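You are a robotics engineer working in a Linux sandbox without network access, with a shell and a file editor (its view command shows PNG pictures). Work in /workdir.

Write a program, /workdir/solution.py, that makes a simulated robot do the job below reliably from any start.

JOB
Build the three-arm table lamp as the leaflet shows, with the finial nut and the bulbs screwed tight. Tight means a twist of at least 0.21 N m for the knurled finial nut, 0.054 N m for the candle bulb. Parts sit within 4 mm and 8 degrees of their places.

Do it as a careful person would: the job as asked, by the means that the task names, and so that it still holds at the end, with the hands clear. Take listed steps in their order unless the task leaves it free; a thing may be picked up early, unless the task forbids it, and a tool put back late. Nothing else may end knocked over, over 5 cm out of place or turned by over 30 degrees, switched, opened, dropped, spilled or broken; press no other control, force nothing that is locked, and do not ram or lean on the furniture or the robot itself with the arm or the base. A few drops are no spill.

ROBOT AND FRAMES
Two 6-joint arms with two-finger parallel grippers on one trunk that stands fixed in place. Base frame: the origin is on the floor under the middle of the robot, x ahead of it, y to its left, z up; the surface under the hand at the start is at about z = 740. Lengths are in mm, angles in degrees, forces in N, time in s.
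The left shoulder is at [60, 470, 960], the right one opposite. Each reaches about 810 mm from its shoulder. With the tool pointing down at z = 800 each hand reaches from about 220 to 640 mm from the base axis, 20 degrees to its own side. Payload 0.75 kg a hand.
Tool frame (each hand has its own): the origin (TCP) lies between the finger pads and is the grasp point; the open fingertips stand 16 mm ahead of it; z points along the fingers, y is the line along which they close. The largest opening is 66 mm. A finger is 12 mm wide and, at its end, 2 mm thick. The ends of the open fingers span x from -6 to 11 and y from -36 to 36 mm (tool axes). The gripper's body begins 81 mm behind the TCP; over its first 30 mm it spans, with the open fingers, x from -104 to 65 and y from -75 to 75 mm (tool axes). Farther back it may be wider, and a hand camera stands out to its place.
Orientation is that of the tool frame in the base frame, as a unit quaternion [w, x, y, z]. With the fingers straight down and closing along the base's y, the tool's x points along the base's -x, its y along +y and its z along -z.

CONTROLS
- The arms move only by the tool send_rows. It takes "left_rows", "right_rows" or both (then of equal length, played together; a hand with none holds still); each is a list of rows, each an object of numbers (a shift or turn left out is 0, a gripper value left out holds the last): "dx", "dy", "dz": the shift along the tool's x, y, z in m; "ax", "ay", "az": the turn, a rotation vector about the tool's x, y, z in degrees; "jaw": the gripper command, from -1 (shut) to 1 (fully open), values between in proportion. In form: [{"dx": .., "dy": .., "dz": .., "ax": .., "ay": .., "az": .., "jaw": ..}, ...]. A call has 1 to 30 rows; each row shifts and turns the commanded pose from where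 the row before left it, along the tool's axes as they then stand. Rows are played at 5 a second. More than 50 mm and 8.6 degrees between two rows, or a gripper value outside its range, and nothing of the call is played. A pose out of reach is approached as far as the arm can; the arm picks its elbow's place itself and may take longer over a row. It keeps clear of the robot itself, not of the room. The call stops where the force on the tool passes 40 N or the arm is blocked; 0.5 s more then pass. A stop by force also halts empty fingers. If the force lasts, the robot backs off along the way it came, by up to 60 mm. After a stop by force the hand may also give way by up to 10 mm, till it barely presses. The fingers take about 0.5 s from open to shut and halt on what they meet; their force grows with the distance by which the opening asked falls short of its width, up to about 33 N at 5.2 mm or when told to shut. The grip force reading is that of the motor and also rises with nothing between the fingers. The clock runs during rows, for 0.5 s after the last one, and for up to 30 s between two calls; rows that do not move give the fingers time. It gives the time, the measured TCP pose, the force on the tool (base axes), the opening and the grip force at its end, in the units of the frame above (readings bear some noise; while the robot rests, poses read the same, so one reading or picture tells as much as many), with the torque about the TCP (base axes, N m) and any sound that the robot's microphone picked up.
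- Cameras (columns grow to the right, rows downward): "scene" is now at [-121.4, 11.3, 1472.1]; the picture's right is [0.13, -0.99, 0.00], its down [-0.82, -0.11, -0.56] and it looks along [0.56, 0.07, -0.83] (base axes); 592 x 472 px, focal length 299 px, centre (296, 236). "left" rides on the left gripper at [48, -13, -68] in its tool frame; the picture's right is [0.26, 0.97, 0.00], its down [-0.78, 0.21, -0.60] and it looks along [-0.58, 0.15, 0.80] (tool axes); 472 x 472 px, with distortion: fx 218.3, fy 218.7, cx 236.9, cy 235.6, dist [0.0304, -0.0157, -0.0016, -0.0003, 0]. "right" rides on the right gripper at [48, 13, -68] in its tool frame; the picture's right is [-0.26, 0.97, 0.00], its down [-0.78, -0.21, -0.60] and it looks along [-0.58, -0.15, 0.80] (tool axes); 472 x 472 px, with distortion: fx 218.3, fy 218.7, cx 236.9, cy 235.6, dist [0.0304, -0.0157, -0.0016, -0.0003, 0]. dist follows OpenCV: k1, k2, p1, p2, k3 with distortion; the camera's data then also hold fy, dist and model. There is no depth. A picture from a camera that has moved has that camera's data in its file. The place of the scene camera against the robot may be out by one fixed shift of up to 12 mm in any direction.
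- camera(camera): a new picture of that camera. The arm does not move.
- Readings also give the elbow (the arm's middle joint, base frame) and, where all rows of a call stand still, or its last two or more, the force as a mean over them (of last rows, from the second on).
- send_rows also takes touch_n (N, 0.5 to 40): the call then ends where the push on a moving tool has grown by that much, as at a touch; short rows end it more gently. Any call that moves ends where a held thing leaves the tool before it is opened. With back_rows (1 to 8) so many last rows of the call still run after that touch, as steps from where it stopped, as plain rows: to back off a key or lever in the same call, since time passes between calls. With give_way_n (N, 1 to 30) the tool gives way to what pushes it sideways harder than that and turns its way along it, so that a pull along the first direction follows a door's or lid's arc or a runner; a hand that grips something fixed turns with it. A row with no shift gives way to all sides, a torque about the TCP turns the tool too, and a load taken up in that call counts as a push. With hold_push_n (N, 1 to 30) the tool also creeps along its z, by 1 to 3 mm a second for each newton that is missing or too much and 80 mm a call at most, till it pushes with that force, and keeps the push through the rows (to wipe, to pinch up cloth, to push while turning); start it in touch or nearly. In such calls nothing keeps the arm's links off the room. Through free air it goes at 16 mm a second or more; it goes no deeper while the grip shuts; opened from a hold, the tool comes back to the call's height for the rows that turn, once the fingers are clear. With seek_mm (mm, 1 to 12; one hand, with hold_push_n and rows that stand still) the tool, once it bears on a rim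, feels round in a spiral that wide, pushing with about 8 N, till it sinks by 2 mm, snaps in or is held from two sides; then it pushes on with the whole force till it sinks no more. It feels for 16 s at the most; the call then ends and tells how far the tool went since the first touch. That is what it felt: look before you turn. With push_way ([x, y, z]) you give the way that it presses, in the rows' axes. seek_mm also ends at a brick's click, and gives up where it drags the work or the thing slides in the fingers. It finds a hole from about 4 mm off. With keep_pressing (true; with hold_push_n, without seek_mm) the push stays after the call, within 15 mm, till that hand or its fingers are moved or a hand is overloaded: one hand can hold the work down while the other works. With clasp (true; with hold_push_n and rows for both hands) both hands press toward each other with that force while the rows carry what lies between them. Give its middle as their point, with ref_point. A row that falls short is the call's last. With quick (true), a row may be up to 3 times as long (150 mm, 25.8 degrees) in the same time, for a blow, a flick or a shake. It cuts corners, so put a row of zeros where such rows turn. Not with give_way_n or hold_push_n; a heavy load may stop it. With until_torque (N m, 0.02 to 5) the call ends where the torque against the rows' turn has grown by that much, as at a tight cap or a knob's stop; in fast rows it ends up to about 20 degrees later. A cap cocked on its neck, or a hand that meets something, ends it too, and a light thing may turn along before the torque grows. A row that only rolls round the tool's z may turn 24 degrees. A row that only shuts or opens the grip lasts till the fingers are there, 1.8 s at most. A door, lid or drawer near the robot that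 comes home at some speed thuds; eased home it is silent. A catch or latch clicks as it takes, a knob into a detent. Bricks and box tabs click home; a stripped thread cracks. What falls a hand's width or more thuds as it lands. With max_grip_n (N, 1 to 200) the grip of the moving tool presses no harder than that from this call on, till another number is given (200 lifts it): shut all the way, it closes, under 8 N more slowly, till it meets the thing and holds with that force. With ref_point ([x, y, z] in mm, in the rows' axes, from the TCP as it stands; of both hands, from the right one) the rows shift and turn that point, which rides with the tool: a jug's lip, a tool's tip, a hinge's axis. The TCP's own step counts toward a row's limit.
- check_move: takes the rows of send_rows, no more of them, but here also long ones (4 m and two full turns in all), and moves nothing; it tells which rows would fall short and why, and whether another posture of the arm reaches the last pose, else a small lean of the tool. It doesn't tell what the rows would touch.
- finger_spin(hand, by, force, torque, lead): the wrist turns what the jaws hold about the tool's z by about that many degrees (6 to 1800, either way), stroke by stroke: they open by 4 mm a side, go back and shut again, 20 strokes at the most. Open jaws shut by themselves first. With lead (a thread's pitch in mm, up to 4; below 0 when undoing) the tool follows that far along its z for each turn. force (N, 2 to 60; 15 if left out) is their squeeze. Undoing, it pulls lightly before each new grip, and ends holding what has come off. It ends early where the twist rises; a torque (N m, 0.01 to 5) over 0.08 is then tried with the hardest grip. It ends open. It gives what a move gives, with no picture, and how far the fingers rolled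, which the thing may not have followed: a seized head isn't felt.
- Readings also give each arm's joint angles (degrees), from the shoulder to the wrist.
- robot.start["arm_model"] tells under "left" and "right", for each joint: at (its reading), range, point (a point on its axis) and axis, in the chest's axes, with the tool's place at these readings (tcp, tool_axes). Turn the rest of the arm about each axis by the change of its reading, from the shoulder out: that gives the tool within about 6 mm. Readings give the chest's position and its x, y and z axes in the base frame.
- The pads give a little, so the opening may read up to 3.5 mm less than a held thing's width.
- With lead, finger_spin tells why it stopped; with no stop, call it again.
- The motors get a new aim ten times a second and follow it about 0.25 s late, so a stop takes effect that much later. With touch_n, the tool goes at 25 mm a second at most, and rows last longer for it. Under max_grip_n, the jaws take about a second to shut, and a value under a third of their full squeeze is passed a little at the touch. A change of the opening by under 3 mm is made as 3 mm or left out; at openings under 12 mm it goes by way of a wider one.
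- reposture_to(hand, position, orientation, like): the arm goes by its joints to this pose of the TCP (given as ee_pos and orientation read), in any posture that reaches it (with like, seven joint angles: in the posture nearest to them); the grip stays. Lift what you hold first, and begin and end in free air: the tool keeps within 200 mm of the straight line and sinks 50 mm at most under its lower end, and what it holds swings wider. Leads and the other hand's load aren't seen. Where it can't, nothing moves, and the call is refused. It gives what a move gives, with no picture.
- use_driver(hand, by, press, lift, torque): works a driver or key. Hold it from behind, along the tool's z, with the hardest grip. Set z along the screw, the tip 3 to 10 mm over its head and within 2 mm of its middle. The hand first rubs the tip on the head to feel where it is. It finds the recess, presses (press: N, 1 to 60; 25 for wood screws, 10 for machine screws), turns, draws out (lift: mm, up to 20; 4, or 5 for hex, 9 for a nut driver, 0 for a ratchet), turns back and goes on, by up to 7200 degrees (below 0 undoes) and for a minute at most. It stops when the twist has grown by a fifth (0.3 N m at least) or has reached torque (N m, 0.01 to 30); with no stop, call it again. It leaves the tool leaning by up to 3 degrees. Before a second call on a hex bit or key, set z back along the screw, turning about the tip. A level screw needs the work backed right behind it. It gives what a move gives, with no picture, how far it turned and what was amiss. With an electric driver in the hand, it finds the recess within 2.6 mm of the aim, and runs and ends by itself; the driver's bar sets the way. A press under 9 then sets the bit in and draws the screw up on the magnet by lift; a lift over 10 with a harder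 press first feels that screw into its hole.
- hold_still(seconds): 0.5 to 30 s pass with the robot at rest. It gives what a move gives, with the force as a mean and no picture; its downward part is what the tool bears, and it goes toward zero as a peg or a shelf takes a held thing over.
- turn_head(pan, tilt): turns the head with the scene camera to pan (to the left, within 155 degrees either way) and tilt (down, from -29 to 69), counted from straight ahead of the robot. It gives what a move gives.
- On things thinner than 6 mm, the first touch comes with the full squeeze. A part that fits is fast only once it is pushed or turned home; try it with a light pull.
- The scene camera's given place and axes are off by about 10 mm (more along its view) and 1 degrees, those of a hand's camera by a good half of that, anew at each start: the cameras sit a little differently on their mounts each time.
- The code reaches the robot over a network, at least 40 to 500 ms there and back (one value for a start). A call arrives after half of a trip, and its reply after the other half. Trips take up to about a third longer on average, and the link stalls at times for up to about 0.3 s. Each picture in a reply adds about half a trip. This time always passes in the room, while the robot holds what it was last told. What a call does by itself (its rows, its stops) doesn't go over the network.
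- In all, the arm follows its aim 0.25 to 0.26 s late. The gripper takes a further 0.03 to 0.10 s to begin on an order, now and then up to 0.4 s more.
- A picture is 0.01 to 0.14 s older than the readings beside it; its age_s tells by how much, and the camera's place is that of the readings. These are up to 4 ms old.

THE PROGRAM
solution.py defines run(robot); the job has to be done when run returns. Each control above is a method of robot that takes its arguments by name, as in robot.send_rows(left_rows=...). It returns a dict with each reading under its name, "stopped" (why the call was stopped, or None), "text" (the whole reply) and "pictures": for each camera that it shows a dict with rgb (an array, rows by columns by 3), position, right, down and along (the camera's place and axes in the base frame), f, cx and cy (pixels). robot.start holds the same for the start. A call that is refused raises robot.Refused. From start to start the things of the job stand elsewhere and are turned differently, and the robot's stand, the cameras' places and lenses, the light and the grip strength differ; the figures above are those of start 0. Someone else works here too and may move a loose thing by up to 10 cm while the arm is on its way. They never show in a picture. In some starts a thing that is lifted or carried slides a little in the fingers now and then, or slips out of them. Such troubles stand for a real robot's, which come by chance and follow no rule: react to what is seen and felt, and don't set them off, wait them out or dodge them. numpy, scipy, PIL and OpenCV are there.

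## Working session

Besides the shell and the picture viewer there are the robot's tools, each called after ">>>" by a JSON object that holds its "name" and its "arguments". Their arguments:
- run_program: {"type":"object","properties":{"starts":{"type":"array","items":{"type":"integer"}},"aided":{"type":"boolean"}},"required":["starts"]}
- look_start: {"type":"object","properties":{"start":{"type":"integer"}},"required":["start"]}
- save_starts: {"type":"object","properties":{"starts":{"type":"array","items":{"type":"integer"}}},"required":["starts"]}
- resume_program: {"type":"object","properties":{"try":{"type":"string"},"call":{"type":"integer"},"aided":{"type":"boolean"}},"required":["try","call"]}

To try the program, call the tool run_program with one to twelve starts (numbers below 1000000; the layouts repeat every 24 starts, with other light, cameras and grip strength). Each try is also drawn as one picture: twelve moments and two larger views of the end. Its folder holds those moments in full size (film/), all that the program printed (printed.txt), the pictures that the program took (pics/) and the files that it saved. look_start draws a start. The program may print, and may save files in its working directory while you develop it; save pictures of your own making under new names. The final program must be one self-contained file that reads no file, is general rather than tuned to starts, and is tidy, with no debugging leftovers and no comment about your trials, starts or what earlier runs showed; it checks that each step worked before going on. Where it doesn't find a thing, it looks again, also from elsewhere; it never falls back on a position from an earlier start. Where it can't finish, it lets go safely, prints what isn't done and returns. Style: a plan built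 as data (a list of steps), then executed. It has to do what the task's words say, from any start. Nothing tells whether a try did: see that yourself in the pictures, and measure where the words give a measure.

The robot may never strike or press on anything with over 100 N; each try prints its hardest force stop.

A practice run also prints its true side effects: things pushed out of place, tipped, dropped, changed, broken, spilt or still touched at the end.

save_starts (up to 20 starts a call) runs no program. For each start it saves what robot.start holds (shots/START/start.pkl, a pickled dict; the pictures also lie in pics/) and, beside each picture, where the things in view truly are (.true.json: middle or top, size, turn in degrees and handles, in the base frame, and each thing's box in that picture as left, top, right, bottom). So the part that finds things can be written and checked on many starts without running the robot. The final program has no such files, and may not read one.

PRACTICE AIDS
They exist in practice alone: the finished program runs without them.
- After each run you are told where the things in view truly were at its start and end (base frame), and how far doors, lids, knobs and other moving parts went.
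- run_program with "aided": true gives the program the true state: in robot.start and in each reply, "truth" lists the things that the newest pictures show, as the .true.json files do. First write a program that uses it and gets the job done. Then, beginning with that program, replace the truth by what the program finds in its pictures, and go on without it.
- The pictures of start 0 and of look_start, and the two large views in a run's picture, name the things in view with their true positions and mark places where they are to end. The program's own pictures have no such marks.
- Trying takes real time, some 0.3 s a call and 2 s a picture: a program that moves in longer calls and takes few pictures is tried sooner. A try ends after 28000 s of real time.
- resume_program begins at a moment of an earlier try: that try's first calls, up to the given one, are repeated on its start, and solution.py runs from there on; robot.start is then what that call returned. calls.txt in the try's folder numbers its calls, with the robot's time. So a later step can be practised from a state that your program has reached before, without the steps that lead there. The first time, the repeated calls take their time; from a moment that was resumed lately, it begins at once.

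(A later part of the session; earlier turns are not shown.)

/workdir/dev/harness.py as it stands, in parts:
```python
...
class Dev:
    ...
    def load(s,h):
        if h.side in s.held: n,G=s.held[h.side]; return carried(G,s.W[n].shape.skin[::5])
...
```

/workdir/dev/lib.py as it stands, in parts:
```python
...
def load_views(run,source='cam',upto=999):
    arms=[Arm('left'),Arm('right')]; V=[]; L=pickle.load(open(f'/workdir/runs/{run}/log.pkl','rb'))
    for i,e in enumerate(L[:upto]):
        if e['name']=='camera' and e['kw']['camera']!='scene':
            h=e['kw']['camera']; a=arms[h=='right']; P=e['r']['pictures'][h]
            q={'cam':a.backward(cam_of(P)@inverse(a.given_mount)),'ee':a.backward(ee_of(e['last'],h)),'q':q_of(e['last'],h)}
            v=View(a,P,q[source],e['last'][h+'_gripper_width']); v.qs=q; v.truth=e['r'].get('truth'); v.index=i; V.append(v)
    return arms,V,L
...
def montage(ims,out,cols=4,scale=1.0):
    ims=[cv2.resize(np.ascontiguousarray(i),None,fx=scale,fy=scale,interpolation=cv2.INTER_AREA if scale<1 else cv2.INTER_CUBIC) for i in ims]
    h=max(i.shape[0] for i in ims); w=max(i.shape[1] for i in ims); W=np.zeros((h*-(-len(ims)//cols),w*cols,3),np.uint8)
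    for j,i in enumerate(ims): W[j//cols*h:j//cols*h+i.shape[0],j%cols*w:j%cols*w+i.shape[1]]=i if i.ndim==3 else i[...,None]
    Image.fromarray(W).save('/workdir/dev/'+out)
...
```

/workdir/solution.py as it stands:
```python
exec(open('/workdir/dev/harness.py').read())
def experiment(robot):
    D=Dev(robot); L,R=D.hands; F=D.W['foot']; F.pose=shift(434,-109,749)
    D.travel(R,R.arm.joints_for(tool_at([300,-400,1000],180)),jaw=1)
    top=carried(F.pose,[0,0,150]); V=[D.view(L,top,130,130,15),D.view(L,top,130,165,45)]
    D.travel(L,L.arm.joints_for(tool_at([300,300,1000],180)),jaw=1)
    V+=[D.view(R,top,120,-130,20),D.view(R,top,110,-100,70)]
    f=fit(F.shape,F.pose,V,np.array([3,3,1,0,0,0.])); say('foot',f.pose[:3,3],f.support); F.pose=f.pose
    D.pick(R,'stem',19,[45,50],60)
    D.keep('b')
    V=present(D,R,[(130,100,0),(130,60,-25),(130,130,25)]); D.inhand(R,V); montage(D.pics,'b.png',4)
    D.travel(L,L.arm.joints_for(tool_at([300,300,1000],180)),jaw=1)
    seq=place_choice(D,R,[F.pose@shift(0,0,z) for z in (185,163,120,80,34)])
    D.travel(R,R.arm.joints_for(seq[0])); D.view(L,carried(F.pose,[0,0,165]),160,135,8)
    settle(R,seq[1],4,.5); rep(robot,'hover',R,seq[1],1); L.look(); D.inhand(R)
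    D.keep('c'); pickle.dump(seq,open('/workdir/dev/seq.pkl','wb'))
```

>>> {"name": "resume_program", "arguments": {"try": "014_start0", "call": 26, "aided": true}}

```text
start 0: the program ran to its end; ended at 87 s after 10 calls; force stops 0; side effects: none; picture: runs/015_start0/film.png
truly, at the start (base frame, mm): lamp foot middle [513.0, -50.0, 829.0], turned -90.0 degrees; brass stem middle [365.0, -169.0, 767.0], turned 66.0 degrees; china bead middle [400.0, 21.0, 764.0], turned -114.0 degrees; lamp hub middle [423.0, 100.0, 762.0], turned -90.0 degrees; hub cover middle [373.0, -42.0, 756.0], turned -90.0 degrees; lamp arm middle [383.0, -262.0, 800.0], turned -90.0 degrees; drip pan middle [329.0, 180.0, 755.0], turned 77.0 degrees; candle sleeve middle [541.0, 77.0, 763.0], turned 12.0 degrees; tulip shade middle [408.0, 246.0, 783.0], turned 79.0 degrees; lamp arm middle [478.0, -262.0, 800.0], turned -90.0 degrees; drip pan middle [488.0, 188.0, 755.0], turned -90.0 degrees; candle sleeve middle [488.0, 91.0, 763.0], turned 56.0 degrees; tulip shade middle [380.0, 382.0, 774.0], turned -44.0 degrees; lamp arm middle [573.0, -262.0, 800.0], turned -90.0 degrees; drip pan middle [583.0, 188.0, 755.0], turned -90.0 degrees; candle sleeve middle [543.0, -159.0, 763.0], turned -45.0 degrees
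truly, at the end (base frame, mm): lamp foot middle [434.0, -109.0, 829.0], turned -83.0 degrees; brass stem middle [365.0, -169.0, 767.0], turned 66.0 degrees; china bead middle [400.0, 21.0, 764.0], turned -114.0 degrees; lamp hub middle [423.0, 100.0, 762.0], turned -90.0 degrees; hub cover middle [373.0, -42.0, 756.0], turned -90.0 degrees; lamp arm middle [383.0, -262.0, 800.0], turned -90.0 degrees; drip pan middle [329.0, 180.0, 755.0], turned 77.0 degrees; candle sleeve middle [541.0, 77.0, 763.0], turned 12.0 degrees; tulip shade middle [408.0, 246.0, 783.0], turned 79.0 degrees; lamp arm middle [478.0, -262.0, 800.0], turned -90.0 degrees; drip pan middle [488.0, 188.0, 755.0], turned -90.0 degrees; candle sleeve middle [488.0, 91.0, 763.0], turned 56.0 degrees; tulip shade middle [380.0, 382.0, 774.0], turned -44.0 degrees; lamp arm middle [573.0, -262.0, 800.0], turned -90.0 degrees; drip pan middle [583.0, 188.0, 755.0], turned -90.0 degrees; candle sleeve middle [543.0, -159.0, 763.0], turned -45.0 degrees
Traceback (most recent call last):
  File "<string>", line 23, in run
  File "solution.py", line 9, in experiment
    D.pick(R,'stem',19,[45,50],60)
    ~~~~~~^^^^^^^^^^^^^^^^^^^^^^^^
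  File "<string>", line 101, in pick
  File "<string>", line 87, in choose
<run_path>.Trouble: no pose
```

```bash
cd /workdir/runs/; d=$(ls -t | head -1); echo $d; cat $d/out.txt | sed 's/  */ /g'; head -3 $d/calls.txt; tail -3 $d/calls.txt
```

```text
015_start0
chose (np.float64(4.600328509759479), np.int64(58), np.float64(12.0)) [ 68.23 34.5 85.99 -97.04 24.95 48.4 ]
chose (np.float64(2.278641974144774), np.int64(46), np.float64(12.0)) [ 64.94 36.76 68.28 -35.21 38.51 126.76]
chose (np.float64(4.391842812601344), np.int64(60), np.float64(12.0)) [ 25.65 14.72 121.17 113.82 39.19 -81.37]
chose (np.float64(3.37411636689142), np.int64(36), np.float64(12.0)) [28.28 18.86 99.24 42.4 48.57 91.55]
foot [ 433.98 -108.89 748.34] 0.44296336005255743
Traceback (most recent call last):
 File "<string>", line 23, in run
 File "solution.py", line 9, in experiment
 D.pick(R,'stem',19,[45,50],60)
 ~~~~~~^^^^^^^^^^^^^^^^^^^^^^^^
 File "<string>", line 101, in pick
 File "<string>", line 87, in choose
<run_path>.Trouble: no pose

1 3.2 s send_rows
2 6.5 s send_rows
3 7.1 s camera
34 79.9 s camera
35 86.0 s send_rows
36 86.6 s camera
```

```bash
cd /workdir/dev; sed -i "s/D.pick(R,'stem',19,\[45,50\],60)/D.pick(R,'stem',19,[10,20,30],60,8)/; s/(185,163,120,80,34)/(185,163,120,80,60)/; s/V=\[D.view(L,top,130,130,15),D.view(L,top,130,165,45)\]/V=[]/" ../solution.py
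```

```text
(no output)
```

>>> {"name": "resume_program", "arguments": {"try": "014_start0", "call": 26, "aided": true}}

```text
start 0: the program ran to its end; ended at 94 s after 17 calls; force stops 0; side effects: lamp vase is still touched; picture: runs/016_start0/film.png
truly, at the start (base frame, mm): lamp foot middle [513.0, -50.0, 829.0], turned -90.0 degrees; brass stem middle [365.0, -169.0, 767.0], turned 66.0 degrees; china bead middle [400.0, 21.0, 764.0], turned -114.0 degrees; lamp hub middle [423.0, 100.0, 762.0], turned -90.0 degrees; hub cover middle [373.0, -42.0, 756.0], turned -90.0 degrees; lamp arm middle [383.0, -262.0, 800.0], turned -90.0 degrees; drip pan middle [329.0, 180.0, 755.0], turned 77.0 degrees; candle sleeve middle [541.0, 77.0, 763.0], turned 12.0 degrees; tulip shade middle [408.0, 246.0, 783.0], turned 79.0 degrees; lamp arm middle [478.0, -262.0, 800.0], turned -90.0 degrees; drip pan middle [488.0, 188.0, 755.0], turned -90.0 degrees; candle sleeve middle [488.0, 91.0, 763.0], turned 56.0 degrees; tulip shade middle [380.0, 382.0, 774.0], turned -44.0 degrees; lamp arm middle [573.0, -262.0, 800.0], turned -90.0 degrees; drip pan middle [583.0, 188.0, 755.0], turned -90.0 degrees; candle sleeve middle [543.0, -159.0, 763.0], turned -45.0 degrees
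truly, at the end (base frame, mm): lamp foot middle [434.0, -109.0, 829.0], turned -83.0 degrees; brass stem middle [365.0, -171.0, 806.0], turned 65.0 degrees; china bead middle [400.0, 21.0, 764.0], turned -114.0 degrees; lamp hub middle [423.0, 100.0, 762.0], turned -90.0 degrees; hub cover middle [373.0, -42.0, 756.0], turned -90.0 degrees; lamp arm middle [383.0, -262.0, 800.0], turned -90.0 degrees; drip pan middle [329.0, 180.0, 755.0], turned 77.0 degrees; candle sleeve middle [541.0, 77.0, 763.0], turned 12.0 degrees; tulip shade middle [408.0, 246.0, 783.0], turned 79.0 degrees; lamp arm middle [478.0, -262.0, 800.0], turned -90.0 degrees; drip pan middle [488.0, 188.0, 755.0], turned -90.0 degrees; candle sleeve middle [488.0, 91.0, 763.0], turned 56.0 degrees; tulip shade middle [380.0, 382.0, 774.0], turned -44.0 degrees; drip pan middle [583.0, 188.0, 755.0], turned -90.0 degrees; tulip shade middle [551.0, 294.0, 783.0], turned 59.0 degrees; knurled finial nut middle [593.0, 100.0, 765.0], turned -90.0 degrees
Traceback (most recent call last):
  File "<string>", line 23, in run
  File "solution.py", line 10, in experiment
    D.keep('b')
    ~~~~~~^^^^^
  File "<string>", line 66, in keep
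  File "<string>", line 35, in keep_hands
  File "<string>", line 34, in keep
_pickle.PicklingError: Can't pickle <class '<run_path>.Arm'>: import of module '<run_path>' failed
```

```bash
cd /workdir/runs/; d=$(ls -t | head -1); echo $d; cat $d/out.txt | sed 's/  */ /g;s/np.float64//g;s/np.int64//g'; tail -1 $d/calls.txt; cd ../dev; cat > last.py <<'E'
from lib import *
L=pickle.load(open(f'/workdir/runs/{sys.argv[1]}/log.pkl','rb')); ims=[]
n=int(sys.argv[2]); cols=int(sys.argv[3]); sc=float(sys.argv[4]); P=[(i,e) for i,e in enumerate(L) if e['name']=='camera']
if len(sys.argv)>5: P=[(i,e) for i,e in P if i in eval(sys.argv[5])]
for i,e in P[-n:]:
    im=np.clip((e['r']['pictures'][e['kw']['camera']]['rgb']/255)**.75*255,0,255).astype(np.uint8).copy(); cv2.putText(im,f"{i} {e['kw']['camera']}",(5,25),0,.8,(255,0,0),2); ims.append(im)
montage(ims,'a.png',cols,sc)
E
python3 last.py $d 12 4 1
```

```text
016_start0
chose ((4.391842812601344), (60), (12.0)) [ 25.65 14.72 121.17 113.82 39.19 -81.37]
chose ((3.3747430922089157), (36), (12.0)) [28.28 18.86 99.24 42.4 48.57 91.55]
foot [ 434.28 -109.04 748.88] 0.4271567962765279
chose ((11.05880842612522), (51), (6.29029655456543)) [ 43.82 38.54 89.4 -1.04 64.99 -21.47]
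stem fit [ 0. -0.64 0.09] 0.3605864880187874
13 at 86.2 at [ 367.11 -165.01 775.13] err [ 0.62 0.55 -0.32 0.04 0.08 0.43] F [-0.3 -0.7 2.4] M [-0.02 0.09 -0.02] w 60.1 0.0 None {}
15 shut 88.8 at [ 367.65 -165.28 774.86] err [ 1.17 0.28 -0.58 0.05 0.04 0.48] F [-3.4 -2. 3.8] M [ 0.19 -0.02 -0.02] w 40.0 32.2 None {}
stem in hand [-0.39 -0.86 -0.04 -0.22 1.12 -0.11] 0.29380264149683566 at [ 0.59 0.25 26.19]
Traceback (most recent call last):
 File "<string>", line 23, in run
 File "solution.py", line 10, in experiment
 D.keep('b')
 ~~~~~~^^^^^
 File "<string>", line 66, in keep
 File "<string>", line 35, in keep_hands
 File "<string>", line 34, in keep
_pickle.PicklingError: Can't pickle <class '<run_path>.Arm'>: import of module '<run_path>' failed

43 93.3 s camera
```

View /workdir/dev/a.png

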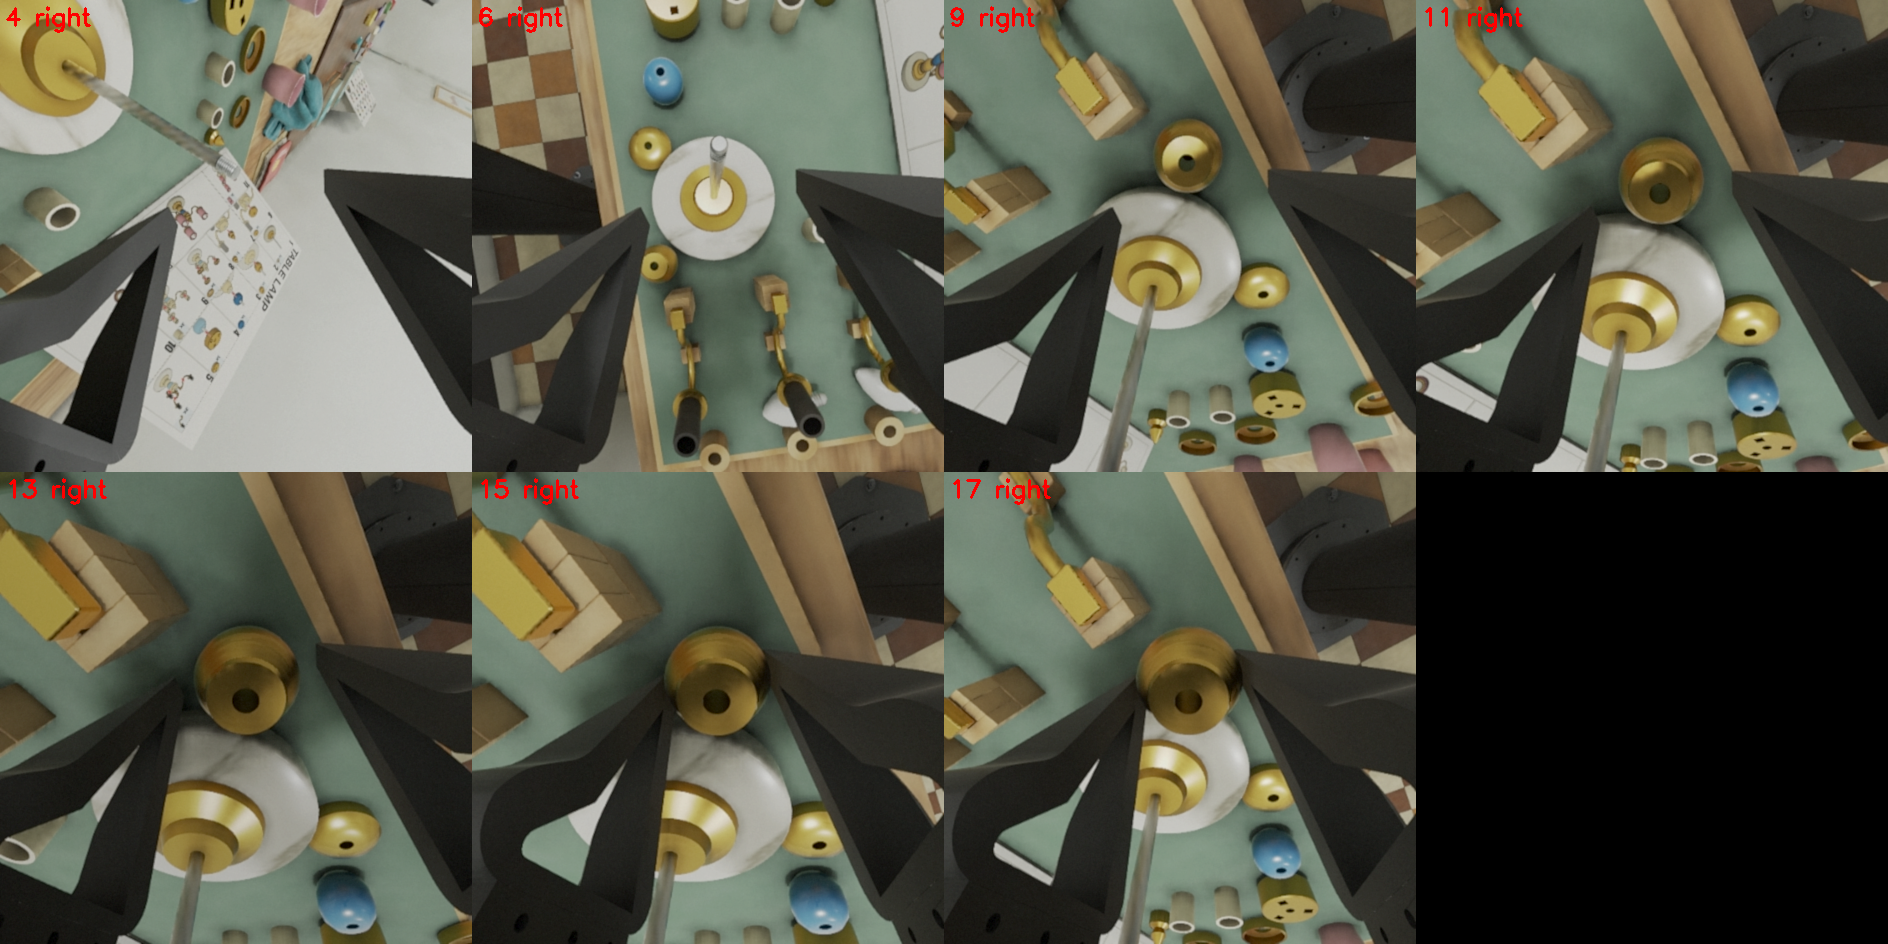

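```bash
cd /workdir; ls; ls dev dev/src runs; wc -l dev/src/* dev/*.py; cat solution.py
```

```text
dev
pics
runs
shots
solution.py
start0
dev:
a.png
b.png
ba.py
ba0.pkl
ba1.pkl
ba1.txt
ba2.pkl
ba2.txt
baext.py
base0.py
base1.py
c.png
cal0.pkl
cal_006_start0.pkl
cal_007_start0.pkl
cal_007_start10.pkl
cal_007_start13.pkl
cal_007_start14.pkl
cal_007_start19.pkl
cal_007_start20.pkl
cal_007_start21.pkl
cal_007_start23.pkl
cal_007_start3.pkl
cal_007_start5.pkl
cal_007_start6.pkl
cal_007_start9.pkl
fit1.py
harness.py
kin.py
last.py
lib.py
m0.png
m1.png
mont.py
poses.pkl
sel.py
src
state_b.pkl
t1.py
t10.py
t11.py
t12.py
t13.py
t14.py
t15.py
t16.py
t17.py
t18.py
t19.py
t2.py
t20.py
t21.py
t22.py
t23.py
t24.py
t25.py
t26.py
t27.py
t28.py
t29.py
t3.py
t30.py
t31.py
t32.py
t4.py
t5.py
t6.py
t7.py
t8.py
t9.py
tr_006_start0.pkl
tr_006_start1.pkl
tr_006_start2.pkl
tr_007_start0.pkl
tr_007_start14.pkl
tr_007_start3.pkl
tr_007_start5.pkl

dev/src:
00_head.py
10_geometry.py
20_arm.py
25_shapes.py
30_view.py
35_calibrate.py
40_fit.py
45_room.py
50_hand.py

runs:
002_start1
004_start0
005_start0
006_start0
006_start1
006_start2
007_start0
007_start10
007_start13
007_start14
007_start19
007_start20
007_start21
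007_start23
007_start3
007_start5
007_start6
007_start9
008_start0
009_start0
010_start0
010_start3
011_start0
012_start0
013_start0
014_start0
015_start0
016_start0
    19 dev/src/00_head.py
    62 dev/src/10_geometry.py
    85 dev/src/20_arm.py
   191 dev/src/25_shapes.py
    78 dev/src/30_view.py
   109 dev/src/35_calibrate.py
   116 dev/src/40_fit.py
   108 dev/src/45_room.py
   103 dev/src/50_hand.py
    80 dev/ba.py
    53 dev/baext.py
    48 dev/base0.py
    57 dev/base1.py
    39 dev/fit1.py
   121 dev/harness.py
    60 dev/kin.py
     7 dev/last.py
   137 dev/lib.py
    17 dev/mont.py
    60 dev/sel.py
    19 dev/t1.py
     8 dev/t10.py
     6 dev/t11.py
    21 dev/t12.py
     8 dev/t13.py
    36 dev/t14.py
    20 dev/t15.py
    13 dev/t16.py
    12 dev/t17.py
    19 dev/t18.py
     3 dev/t19.py
    10 dev/t2.py
    11 dev/t20.py
     4 dev/t21.py
    16 dev/t22.py
    15 dev/t23.py
    14 dev/t24.py
    10 dev/t25.py
     7 dev/t26.py
     9 dev/t27.py
     4 dev/t28.py
    10 dev/t29.py
     8 dev/t3.py
     8 dev/t30.py
    10 dev/t31.py
     7 dev/t32.py
    18 dev/t4.py
    31 dev/t5.py
    19 dev/t6.py
    19 dev/t7.py
    16 dev/t8.py
    11 dev/t9.py
  1972 total
exec(open('/workdir/dev/harness.py').read())
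def experiment(robot):
    D=Dev(robot); L,R=D.hands; F=D.W['foot']; F.pose=shift(434,-109,749)
    D.travel(R,R.arm.joints_for(tool_at([300,-400,1000],180)),jaw=1)
    top=carried(F.pose,[0,0,150]); V=[]
    D.travel(L,L.arm.joints_for(tool_at([300,300,1000],180)),jaw=1)
    V+=[D.view(R,top,120,-130,20),D.view(R,top,110,-100,70)]
    f=fit(F.shape,F.pose,V,np.array([3,3,1,0,0,0.])); say('foot',f.pose[:3,3],f.support); F.pose=f.pose
    D.pick(R,'stem',19,[10,20,30],60,8)
    D.keep('b')
    V=present(D,R,[(130,100,0),(130,60,-25),(130,130,25)]); D.inhand(R,V); montage(D.pics,'b.png',4)
    D.travel(L,L.arm.joints_for(tool_at([300,300,1000],180)),jaw=1)
    seq=place_choice(D,R,[F.pose@shift(0,0,z) for z in (185,163,120,80,60)])
    D.travel(R,R.arm.joints_for(seq[0])); D.view(L,carried(F.pose,[0,0,165]),160,135,8)
    settle(R,seq[1],4,.5); rep(robot,'hover',R,seq[1],1); L.look(); D.inhand(R)
    D.keep('c'); pickle.dump(seq,open('/workdir/dev/seq.pkl','wb'))
```

```bash
cd /workdir/dev; cat src/00_head.py src/10_geometry.py src/20_arm.py src/25_shapes.py
```

```text
"""Builds the three-arm table lamp.  Lengths are in mm, angles in degrees, poses are 4x4 matrices."""
import itertools
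import math
from dataclasses import dataclass, field

import cv2
import numpy as np
from scipy import ndimage
from scipy.spatial import ConvexHull, cKDTree
from scipy.spatial.transform import Rotation

cv2.setNumThreads(1)
X, Y, Z = 0, 1, 2
UP = np.array([0.0, 0.0, 1.0])


class Trouble(Exception):
    """A step did not work as meant."""


# ------------------------------------------------------------------ geometry

def spin(axis, degrees):
    """The pose (or poses) turned about one of the axes."""
    angle = np.radians(degrees)
    T = np.tile(np.eye(4), np.shape(angle) + (1, 1))
    i, j = (axis + 1) % 3, (axis + 2) % 3
    T[..., i, i] = T[..., j, j] = np.cos(angle)
    T[..., j, i], T[..., i, j] = np.sin(angle), -np.sin(angle)
    return T


def shift(x, y=None, z=None):
    """The pose (or poses) shifted by a vector, or by three numbers."""
    vector = np.asarray(x, float) if y is None else np.stack(np.broadcast_arrays(x, y, z), -1)
    T = np.tile(np.eye(4), vector.shape[:-1] + (1, 1))
    T[..., :3, 3] = vector
    return T


def from_step(step):
    """The pose for six numbers: a shift and a rotation vector."""
    step = np.asarray(step, float)
    T = shift(step[..., :3])
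    T[..., :3, :3] = Rotation.from_rotvec(step[..., 3:], degrees=True).as_matrix()
    return T


def to_step(T):
    return np.concatenate([T[..., :3, 3], Rotation.from_matrix(T[..., :3, :3]).as_rotvec(degrees=True)], -1)


def inverse(T):
    return np.linalg.inv(T)


def carried(T, points):
    """Points of a frame, as seen from outside it."""
    return np.asarray(points, float) @ np.swapaxes(T[..., :3, :3], -1, -2) + (
        T[..., None, :3, 3] if np.ndim(points) > 1 else T[..., :3, 3])


def length(vector):
    return np.linalg.norm(vector, axis=-1)


def unit(vector):
    return np.asarray(vector, float) / np.maximum(length(vector), 1e-9)[..., None]


def angle_between(a, b):
    return np.degrees(np.arccos(np.clip(np.sum(unit(a) * unit(b), -1), -1, 1)))


def bearing(vector):
    return np.degrees(np.arctan2(vector[..., Y], vector[..., X]))


def wrapped(degrees, period=360.0):
    return (degrees + period / 2) % period - period / 2


# ------------------------------------------------------------------ the arms

UPPER_ARM, FOREARM, HAND, CRANK = 305.94, 300.0, 199.7, 11.31
JOINT_RANGE = np.array([[-100, -70, 22, -150, 12, -168], [110, 66, 170, 150, 121, 168]], float)
FLANGE_TO_TOOL = shift(HAND, 0, 0) @ spin(Y, 90)

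# A finger's cross sections in the tool frame: z, x from and to, y from and to beyond half the opening.
FINGER = np.array([[16.3, -1.5, 8.4, 0, 2.1], [0, -6.5, 12, 1, 7.5], [-20, -13.8, 16.2, 3.1, 17.4],
                   [-40, -21.6, 21, 5.4, 24.2], [-50, -26, 28.5, 6, 25.5], [-80, -28, 29, 6, 27]])


def finger_walls(upper, lower):
    """The planes round the finger between two cross sections, as normals and offsets."""
    slope = (upper - lower)[1:] / (upper[0] - lower[0])
    normals = np.array([[-1, 0, slope[0]], [1, 0, -slope[1]], [0, -1, slope[2]], [0, 1, -slope[3]], UP, -UP])
    offsets = np.r_[upper[1:] * [-1, 1, -1, 1] + normals[:4, Z] * upper[0], upper[0], -lower[0]]
    return normals, offsets


FINGER_WALLS = [finger_walls(*pair) for pair in zip(FINGER, FINGER[1:])]


class Arm:
    """One arm's kinematics.  The motors' readings are off; `errors` holds what the calibration found."""

    # Spread of the errors: six joint offsets, the camera's shift and turn, the arm's shift and lean on its stand.
    SPREAD = np.array([2, 0.5, 0.5, 4, 4, 4, 6, 6, 6, 0.35, 0.35, 0.35, 2.5, 2.5, 2.5, 0.35, 0.35])

    def __init__(self, side):
        self.side = side
        mirror = 1 if side == "right" else -1
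        self.shoulder = np.array([60.0, -470.0 * mirror, 960.0])
        self.signs = np.array([mirror, 1, 1, mirror, 1, mirror])
        self.given_mount = shift(47.6, 12.7 * mirror, -67.6) @ spin(Z, 15 * mirror) @ spin(Y, -36.8) @ spin(Z, 90)
        self.errors, self.balance = np.zeros(len(self.SPREAD)), np.ones(3, np.float32)
        self.level = np.eye(4)

    def links(self, joints):
        """Frames of the shoulder, elbow, wrist and tool at these joint angles."""
        a = np.moveaxis(np.asarray(joints, float) * self.signs, -1, 0)
        shoulder = shift(self.shoulder) @ spin(Z, a[0]) @ spin(Y, a[1] + CRANK)
        elbow = shoulder @ shift(0, 0, UPPER_ARM) @ spin(Y, a[2] - CRANK - 90)
        wrist = elbow @ shift(FOREARM, 0, 0) @ spin(X, a[3])
        return shoulder, elbow, wrist, wrist @ spin(Y, a[4]) @ spin(X, a[5]) @ FLANGE_TO_TOOL

    def forward(self, joints):
        return self.links(joints)[3]

    def backward(self, T):
        """Joint angles for tool poses, wrist bent downward; NaN where they are out of reach."""
        wrist = T[..., :3, 3] - HAND * T[..., :3, Z] - self.shoulder
        span = length(wrist)
        with np.errstate(invalid="ignore"):
            rise = np.degrees(np.arccos((UPPER_ARM ** 2 + span ** 2 - FOREARM ** 2) / (2 * UPPER_ARM * span)))
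            bend = np.degrees(np.arccos((UPPER_ARM ** 2 + FOREARM ** 2 - span ** 2) / (2 * UPPER_ARM * FOREARM)))
        q1, q2, q3 = bearing(wrist), angle_between(wrist, UP) - rise - CRANK, 180 - bend + CRANK
        M = spin(Y, 90 - q2 - q3) @ spin(Z, -q1) @ T @ spin(Y, -90)
        q4, q6 = np.arctan2(M[..., 1, 0], -M[..., 2, 0]), np.arctan2(M[..., 0, 1], M[..., 0, 2])
        q5 = np.arccos(np.clip(M[..., 0, 0], -1, 1))
        return np.stack([q1, q2, q3, *np.degrees([q4, q5, q6])], -1) * self.signs

    def stand(self, errors):
        """Takes poses from where the arm believes them to where they are."""
        lean = spin(X, errors[..., 15]) @ spin(Y, errors[..., 16])
        return self.level @ shift(self.shoulder + errors[..., 12:15]) @ lean @ shift(-self.shoulder)

    def tool(self, joints):
        """Where the tool truly is at these readings."""
        return self.stand(self.errors) @ self.forward(joints + self.errors[:6])

    def joints_for(self, T):
        """The readings at which the tool truly has these poses; NaN beyond the joints' range."""
        joints = self.backward(inverse(self.stand(self.errors)) @ T) - self.errors[:6]
        fits = ((joints >= JOINT_RANGE[0]) & (joints <= JOINT_RANGE[1])).all(-1)
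        return np.where(fits[..., None], joints, np.nan)

    def mount(self, errors):
        """The camera's pose in the tool frame."""
        askew = spin(X, errors[..., 9]) @ spin(Y, errors[..., 10]) @ spin(Z, errors[..., 11])
        return shift(errors[..., 6:9]) @ self.given_mount @ askew

    def camera(self, joints, errors):
        return self.stand(errors) @ self.forward(joints + errors[..., :6]) @ self.mount(errors)


# ------------------------------------------------------------------ shapes of the parts

NOTHING, BRASS, BLUE, PINK, WHITE, BLACK, STEEL, WOOD, FELT = range(9)
MAT_TOP, TABLE_TOP = 749.0, 740.0


class Lathe:
    """A turned body about z.  Its outline is a list of (radius, height), from the bottom round the outside."""

    def __init__(self, stuff, outline, at=(0, 0, 0)):
        self.stuff, self.outline, self.at = stuff, np.array(outline, float), np.array(at, float)
        self.low = self.outline[:, 1].min() - 1
        corners = np.round((self.outline - [0, self.low]) * 4 * 16 - 8).astype(np.int32)
        self.section = np.zeros(tuple(corners.max(0)[::-1] // 16 + 4), np.uint8)
        cv2.fillPoly(self.section, [corners], 1, shift=4)
        self.runs = np.roll(self.outline, -1, 0) - self.outline
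        self.sharp = angle_between(self.runs, np.roll(self.runs, 1, 0)) > 40

    def holds(self, points):
        points = points - self.at
        row = np.clip((points[..., Z] - self.low) * 4, 0, self.section.shape[0] - 1).astype(int)
        column = np.minimum(np.hypot(points[..., X], points[..., Y]) * 4, self.section.shape[1] - 1).astype(int)
        return self.section[row, column] > 0

    def along_outline(self, spacing):
        """Radius, height and the outline's direction at evenly spaced places."""
        reach = np.r_[0, np.cumsum(length(self.runs))]
        at = np.arange(spacing / 2, reach[-1], spacing)
        run = np.searchsorted(reach, at) - 1
        way = unit(self.runs)[run]
        return *(self.outline[run] + way * (at - reach[run])[:, None]).T, way

    def ring(self, radius, height, angle):
        return np.stack(np.broadcast_arrays(radius * np.cos(angle), radius * np.sin(angle), height), -1) + self.at

    def edges(self, eye, spacing):
        """Points on the lines that may show from this eye, and the lines' directions."""
        eye = eye - self.at
        radius, height, way = self.along_outline(spacing)
        with np.errstate(all="ignore"):
            grazing = (radius + way[:, 0] * (eye[Z] - height) / way[:, 1]) / np.hypot(eye[X], eye[Y])
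        rim = (np.abs(grazing) < 1) & (radius > 0.5)
        lines = []
        for side in (-1, 1):
            angle = math.atan2(eye[Y], eye[X]) + side * np.arccos(grazing[rim])
            lines.append((self.ring(radius[rim], height[rim], angle), self.ring(*way[rim].T, angle) - self.at))
        for k in np.flatnonzero(self.outline[:, 0] > 0):
            radius, height = self.outline[k]
            angle = np.linspace(0, 2 * np.pi, max(10, int(2 * np.pi * radius / spacing)), endpoint=False)
            if not self.sharp[k]:
                outward = eye[X] * np.cos(angle) + eye[Y] * np.sin(angle) - radius
                before, after = (outward * run[1] - (eye[Z] - height) * run[0] for run in self.runs[[k - 1, k]])
                angle = angle[before * after < 0]
            lines.append((self.ring(radius, height, angle), self.ring(1, 0, angle + np.pi / 2) - self.at))
        return lines

    def skin(self, spacing):
        radius, height, _ = self.along_outline(spacing)
        return np.vstack([self.ring(r, h, np.linspace(0, 2 * np.pi, int(2 * np.pi * r / spacing) + 1, endpoint=False))
                          for r, h in [*zip(radius, height), *self.outline[self.sharp]]])


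class Block:
    """A box between two corners; of NOTHING, it is a hole in what was listed before it."""

    def __init__(self, stuff, low, high, turn=0.0):
        self.stuff, self.box, self.turn = stuff, np.array([low, high], float), spin(Z, turn)[:3, :3]

    def holds(self, points):
        points = points @ self.turn
        return ((points >= self.box[0]) & (points <= self.box[1])).all(-1)

    def edges(self, eye, spacing):
        lines = []
        for axis, one, other in itertools.product(range(3), (0, 1), (0, 1)):
            count = max(3, int((self.box[1, axis] - self.box[0, axis]) / spacing))
            points = np.linspace(*self.box, 2 * count + 1)[1::2]
            points[:, axis - 1], points[:, axis - 2] = self.box[one, axis - 1], self.box[other, axis - 2]
            lines.append((points @ self.turn.T, np.tile(self.turn[:, axis], (count, 1))))
        return lines

    def skin(self, spacing):
        spans = [np.linspace(low, high, int((high - low) / spacing) + 2) for low, high in self.box.T]
        points = np.stack(np.meshgrid(*spans), -1).reshape(-1, 3)
        return points[((points == self.box[0]) | (points == self.box[1])).any(1)] @ self.turn.T


class Tube:
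    """A round bar that is bent in the plane of x and z, along a list of (x, z)."""

    def __init__(self, stuff, radius, bends):
        self.stuff, self.radius, self.bends = stuff, radius, np.insert(np.array(bends, float), Y, 0, 1)
        self.core = self.middle(2.0)[0]

    def middle(self, spacing):
        runs = np.diff(self.bends, axis=0)
        reach = np.r_[0, np.cumsum(length(runs))]
        at = np.arange(spacing / 2, reach[-1], spacing)
        run = np.searchsorted(reach, at) - 1
        return self.bends[run] + unit(runs)[run] * (at - reach[run])[:, None], unit(runs)[run]

    def holds(self, points):
        held = np.abs(points[..., Y]) < self.radius
        near = points[held]
        squares = np.sum(near ** 2, 1)[:, None] - 2 * near @ self.core.T + np.sum(self.core ** 2, 1)
        held[held] = (squares < self.radius ** 2).any(1)
        return held

    def edges(self, eye, spacing):
        points, way = self.middle(spacing)
        across = unit(np.cross(way, eye - points)) * self.radius
        return [(points + across, way), (points - across, way)]

    def skin(self, spacing):
        points, way = self.middle(spacing)
        ways = [np.cross(way, [0, 1, 0]), np.array([0, 1.0, 0])]
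        return np.vstack([points + self.radius * (ways[0] * math.cos(a) + ways[1] * math.sin(a))
                          for a in np.arange(8) * np.pi / 4])


class Shape:
    """A part's shape, made of bodies."""

    def __init__(self, *bodies):
        self.bodies = bodies
        self.skin = np.vstack([body.skin(2.5) for body in bodies if body.stuff])
        self.box = np.array([self.skin.min(0) - 0.05, self.skin.max(0) + 0.05])
        self.middle, self.reach = self.box.mean(0), length(self.box[1] - self.box[0]) / 2

    def stuff_at(self, points):
        stuff = np.zeros(points.shape[:-1], np.uint8)
        for body in self.bodies:
            stuff[body.holds(points)] = body.stuff
        return stuff

    def meets(self, eye, targets):
        """What the lines from the eye through the targets meet first, and at what distance."""
        ways = unit(targets - eye)
        with np.errstate(all="ignore"):
            walls = (self.box[:, None] - eye) / ways
        first, last = np.maximum(walls.min(0).max(1), 0), walls.max(0).min(1)
        stuff, distance = np.zeros(len(ways), np.uint8), np.full(len(ways), np.inf)
        crossing = np.flatnonzero(first < last)
        if len(crossing):
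            steps = np.linspace(first[crossing], last[crossing], min(90, int((last - first).max() / 0.9) + 2), axis=1)
            met = self.stuff_at(eye + ways[crossing, None] * steps[..., None])
            hit = (np.arange(len(crossing)), (met > 0).argmax(1))
            stuff[crossing], distance[crossing] = met[hit], np.where(met[hit] > 0, steps[hit], np.inf)
        return stuff, distance

    def edges(self, eye, spacing):
        """The lines that show from this eye: points, the way across each line, and the stuff on either side."""
        points, ways = map(np.vstack, zip(*[line for body in self.bodies for line in body.edges(eye, spacing)]))
        sight = unit(points - eye)
        across = np.cross(sight, ways)
        plain = length(across) > 0.2
        points, across = points[plain], unit(across[plain])
        stuff, distance = self.meets(eye, np.vstack([points - 0.7 * across, points + 0.7 * across]))
        stuff, behind = stuff.reshape(2, -1).T, distance.reshape(2, -1).T - length(points - eye)[:, None]
        shown = (behind.max(1) > -1.5) & (behind.min(1) < 4) & ((behind.min(1) > -4) | (behind.max(1) > 4))
        return points[shown], across[shown], stuff[shown]


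def bored(bore, *outline):
    """An outline closed through a bore of this radius."""
    return [(bore, outline[0][1]), *outline, (bore, outline[-1][1])]


SHAPES = {
    "foot": Shape(Lathe(WHITE, bored(0, (66, 0), (66, 18))),
                  Lathe(BRASS, bored(0, (32, 18), (32, 19), (21, 30), (17.4, 30), (17.4, 34))),
                  Lathe(STEEL, bored(0, (3.5, 34), (3.5, 160)))),
    "stem": Shape(Lathe(BRASS, bored(4, (14.3, 0), (14.3, 4.7), (12, 6), (19, 11), (20.6, 18), (18.5, 25.9), (11.3, 30.7),
                                     (13.2, 33.4), (13.2, 36)))),
    "bead": Shape(Lathe(BLUE, bored(4, (12, 0), (16.6, 4.4), (19.2, 10), (20.2, 15), (19.6, 21), (17, 25.6), (12.5, 30)))),
    "hub": Shape(Lathe(BRASS, bored(4, (27.4, 0), (27.4, 26))),
                 *[Block(NOTHING, (14.1, -3.9, 10), (21.9, 3.9, 26), turn) for turn in (0, 120, 240)]),
    "cover": Shape(Lathe(BRASS, bored(4, (23.5, 0), (23.5, 7.8), (18.2, 10), (10, 13), (6, 14.2)))),
    "nut": Shape(Lathe(BRASS, bored(0, (14, 0), (14, 10), (6.3, 15), (8.7, 19.5), (6, 26), (0.8, 34)))),
    "pan": Shape(Lathe(BRASS, [(11, 0), (29.2, 0), (29.2, 11.6), (25.8, 11.6), (25.8, 3.4), (11, 3.4)])),
    "sleeve": Shape(Lathe(WHITE, bored(11, (14.5, 0), (14.5, 28)))),
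    "shade": Shape(Lathe(PINK, [(19, 0), (21.5, 0), (25.5, 12), (27.3, 28), (27, 52), (28.8, 67.5), (26.3, 67.5), (24.5, 52),
                                (24.8, 28), (23, 12)])),
    "bulb": Shape(Lathe(STEEL, bored(0, (3, 0), (5.6, 3), (5.6, 14))),
                  Lathe(WHITE, bored(0, (9, 14), (14.5, 23), (17, 35), (16, 47), (11.5, 60), (5, 71), (1.5, 74)))),
    "arm": Shape(Block(BRASS, (-3.4, -3.4, -12), (3.4, 3.4, 0)), Block(BRASS, (-5.5, -5.5, 0), (11.5, 5.5, 9)),
                 Tube(BRASS, 4, [(11, 4.5), (22, 4), (29, -2), (37, -17), (48, -25), (62, -27), (74, -21), (82, -8), (83, 1)]),
                 Lathe(BRASS, bored(0, (15.5, 1), (15.5, 5)), (83, 0, 0)),
                 Lathe(BLACK, [(0, 5), (10, 5), (10, 45), (6.5, 45), (6.5, 31), (0, 31)], (83, 0, 0))),
}
```

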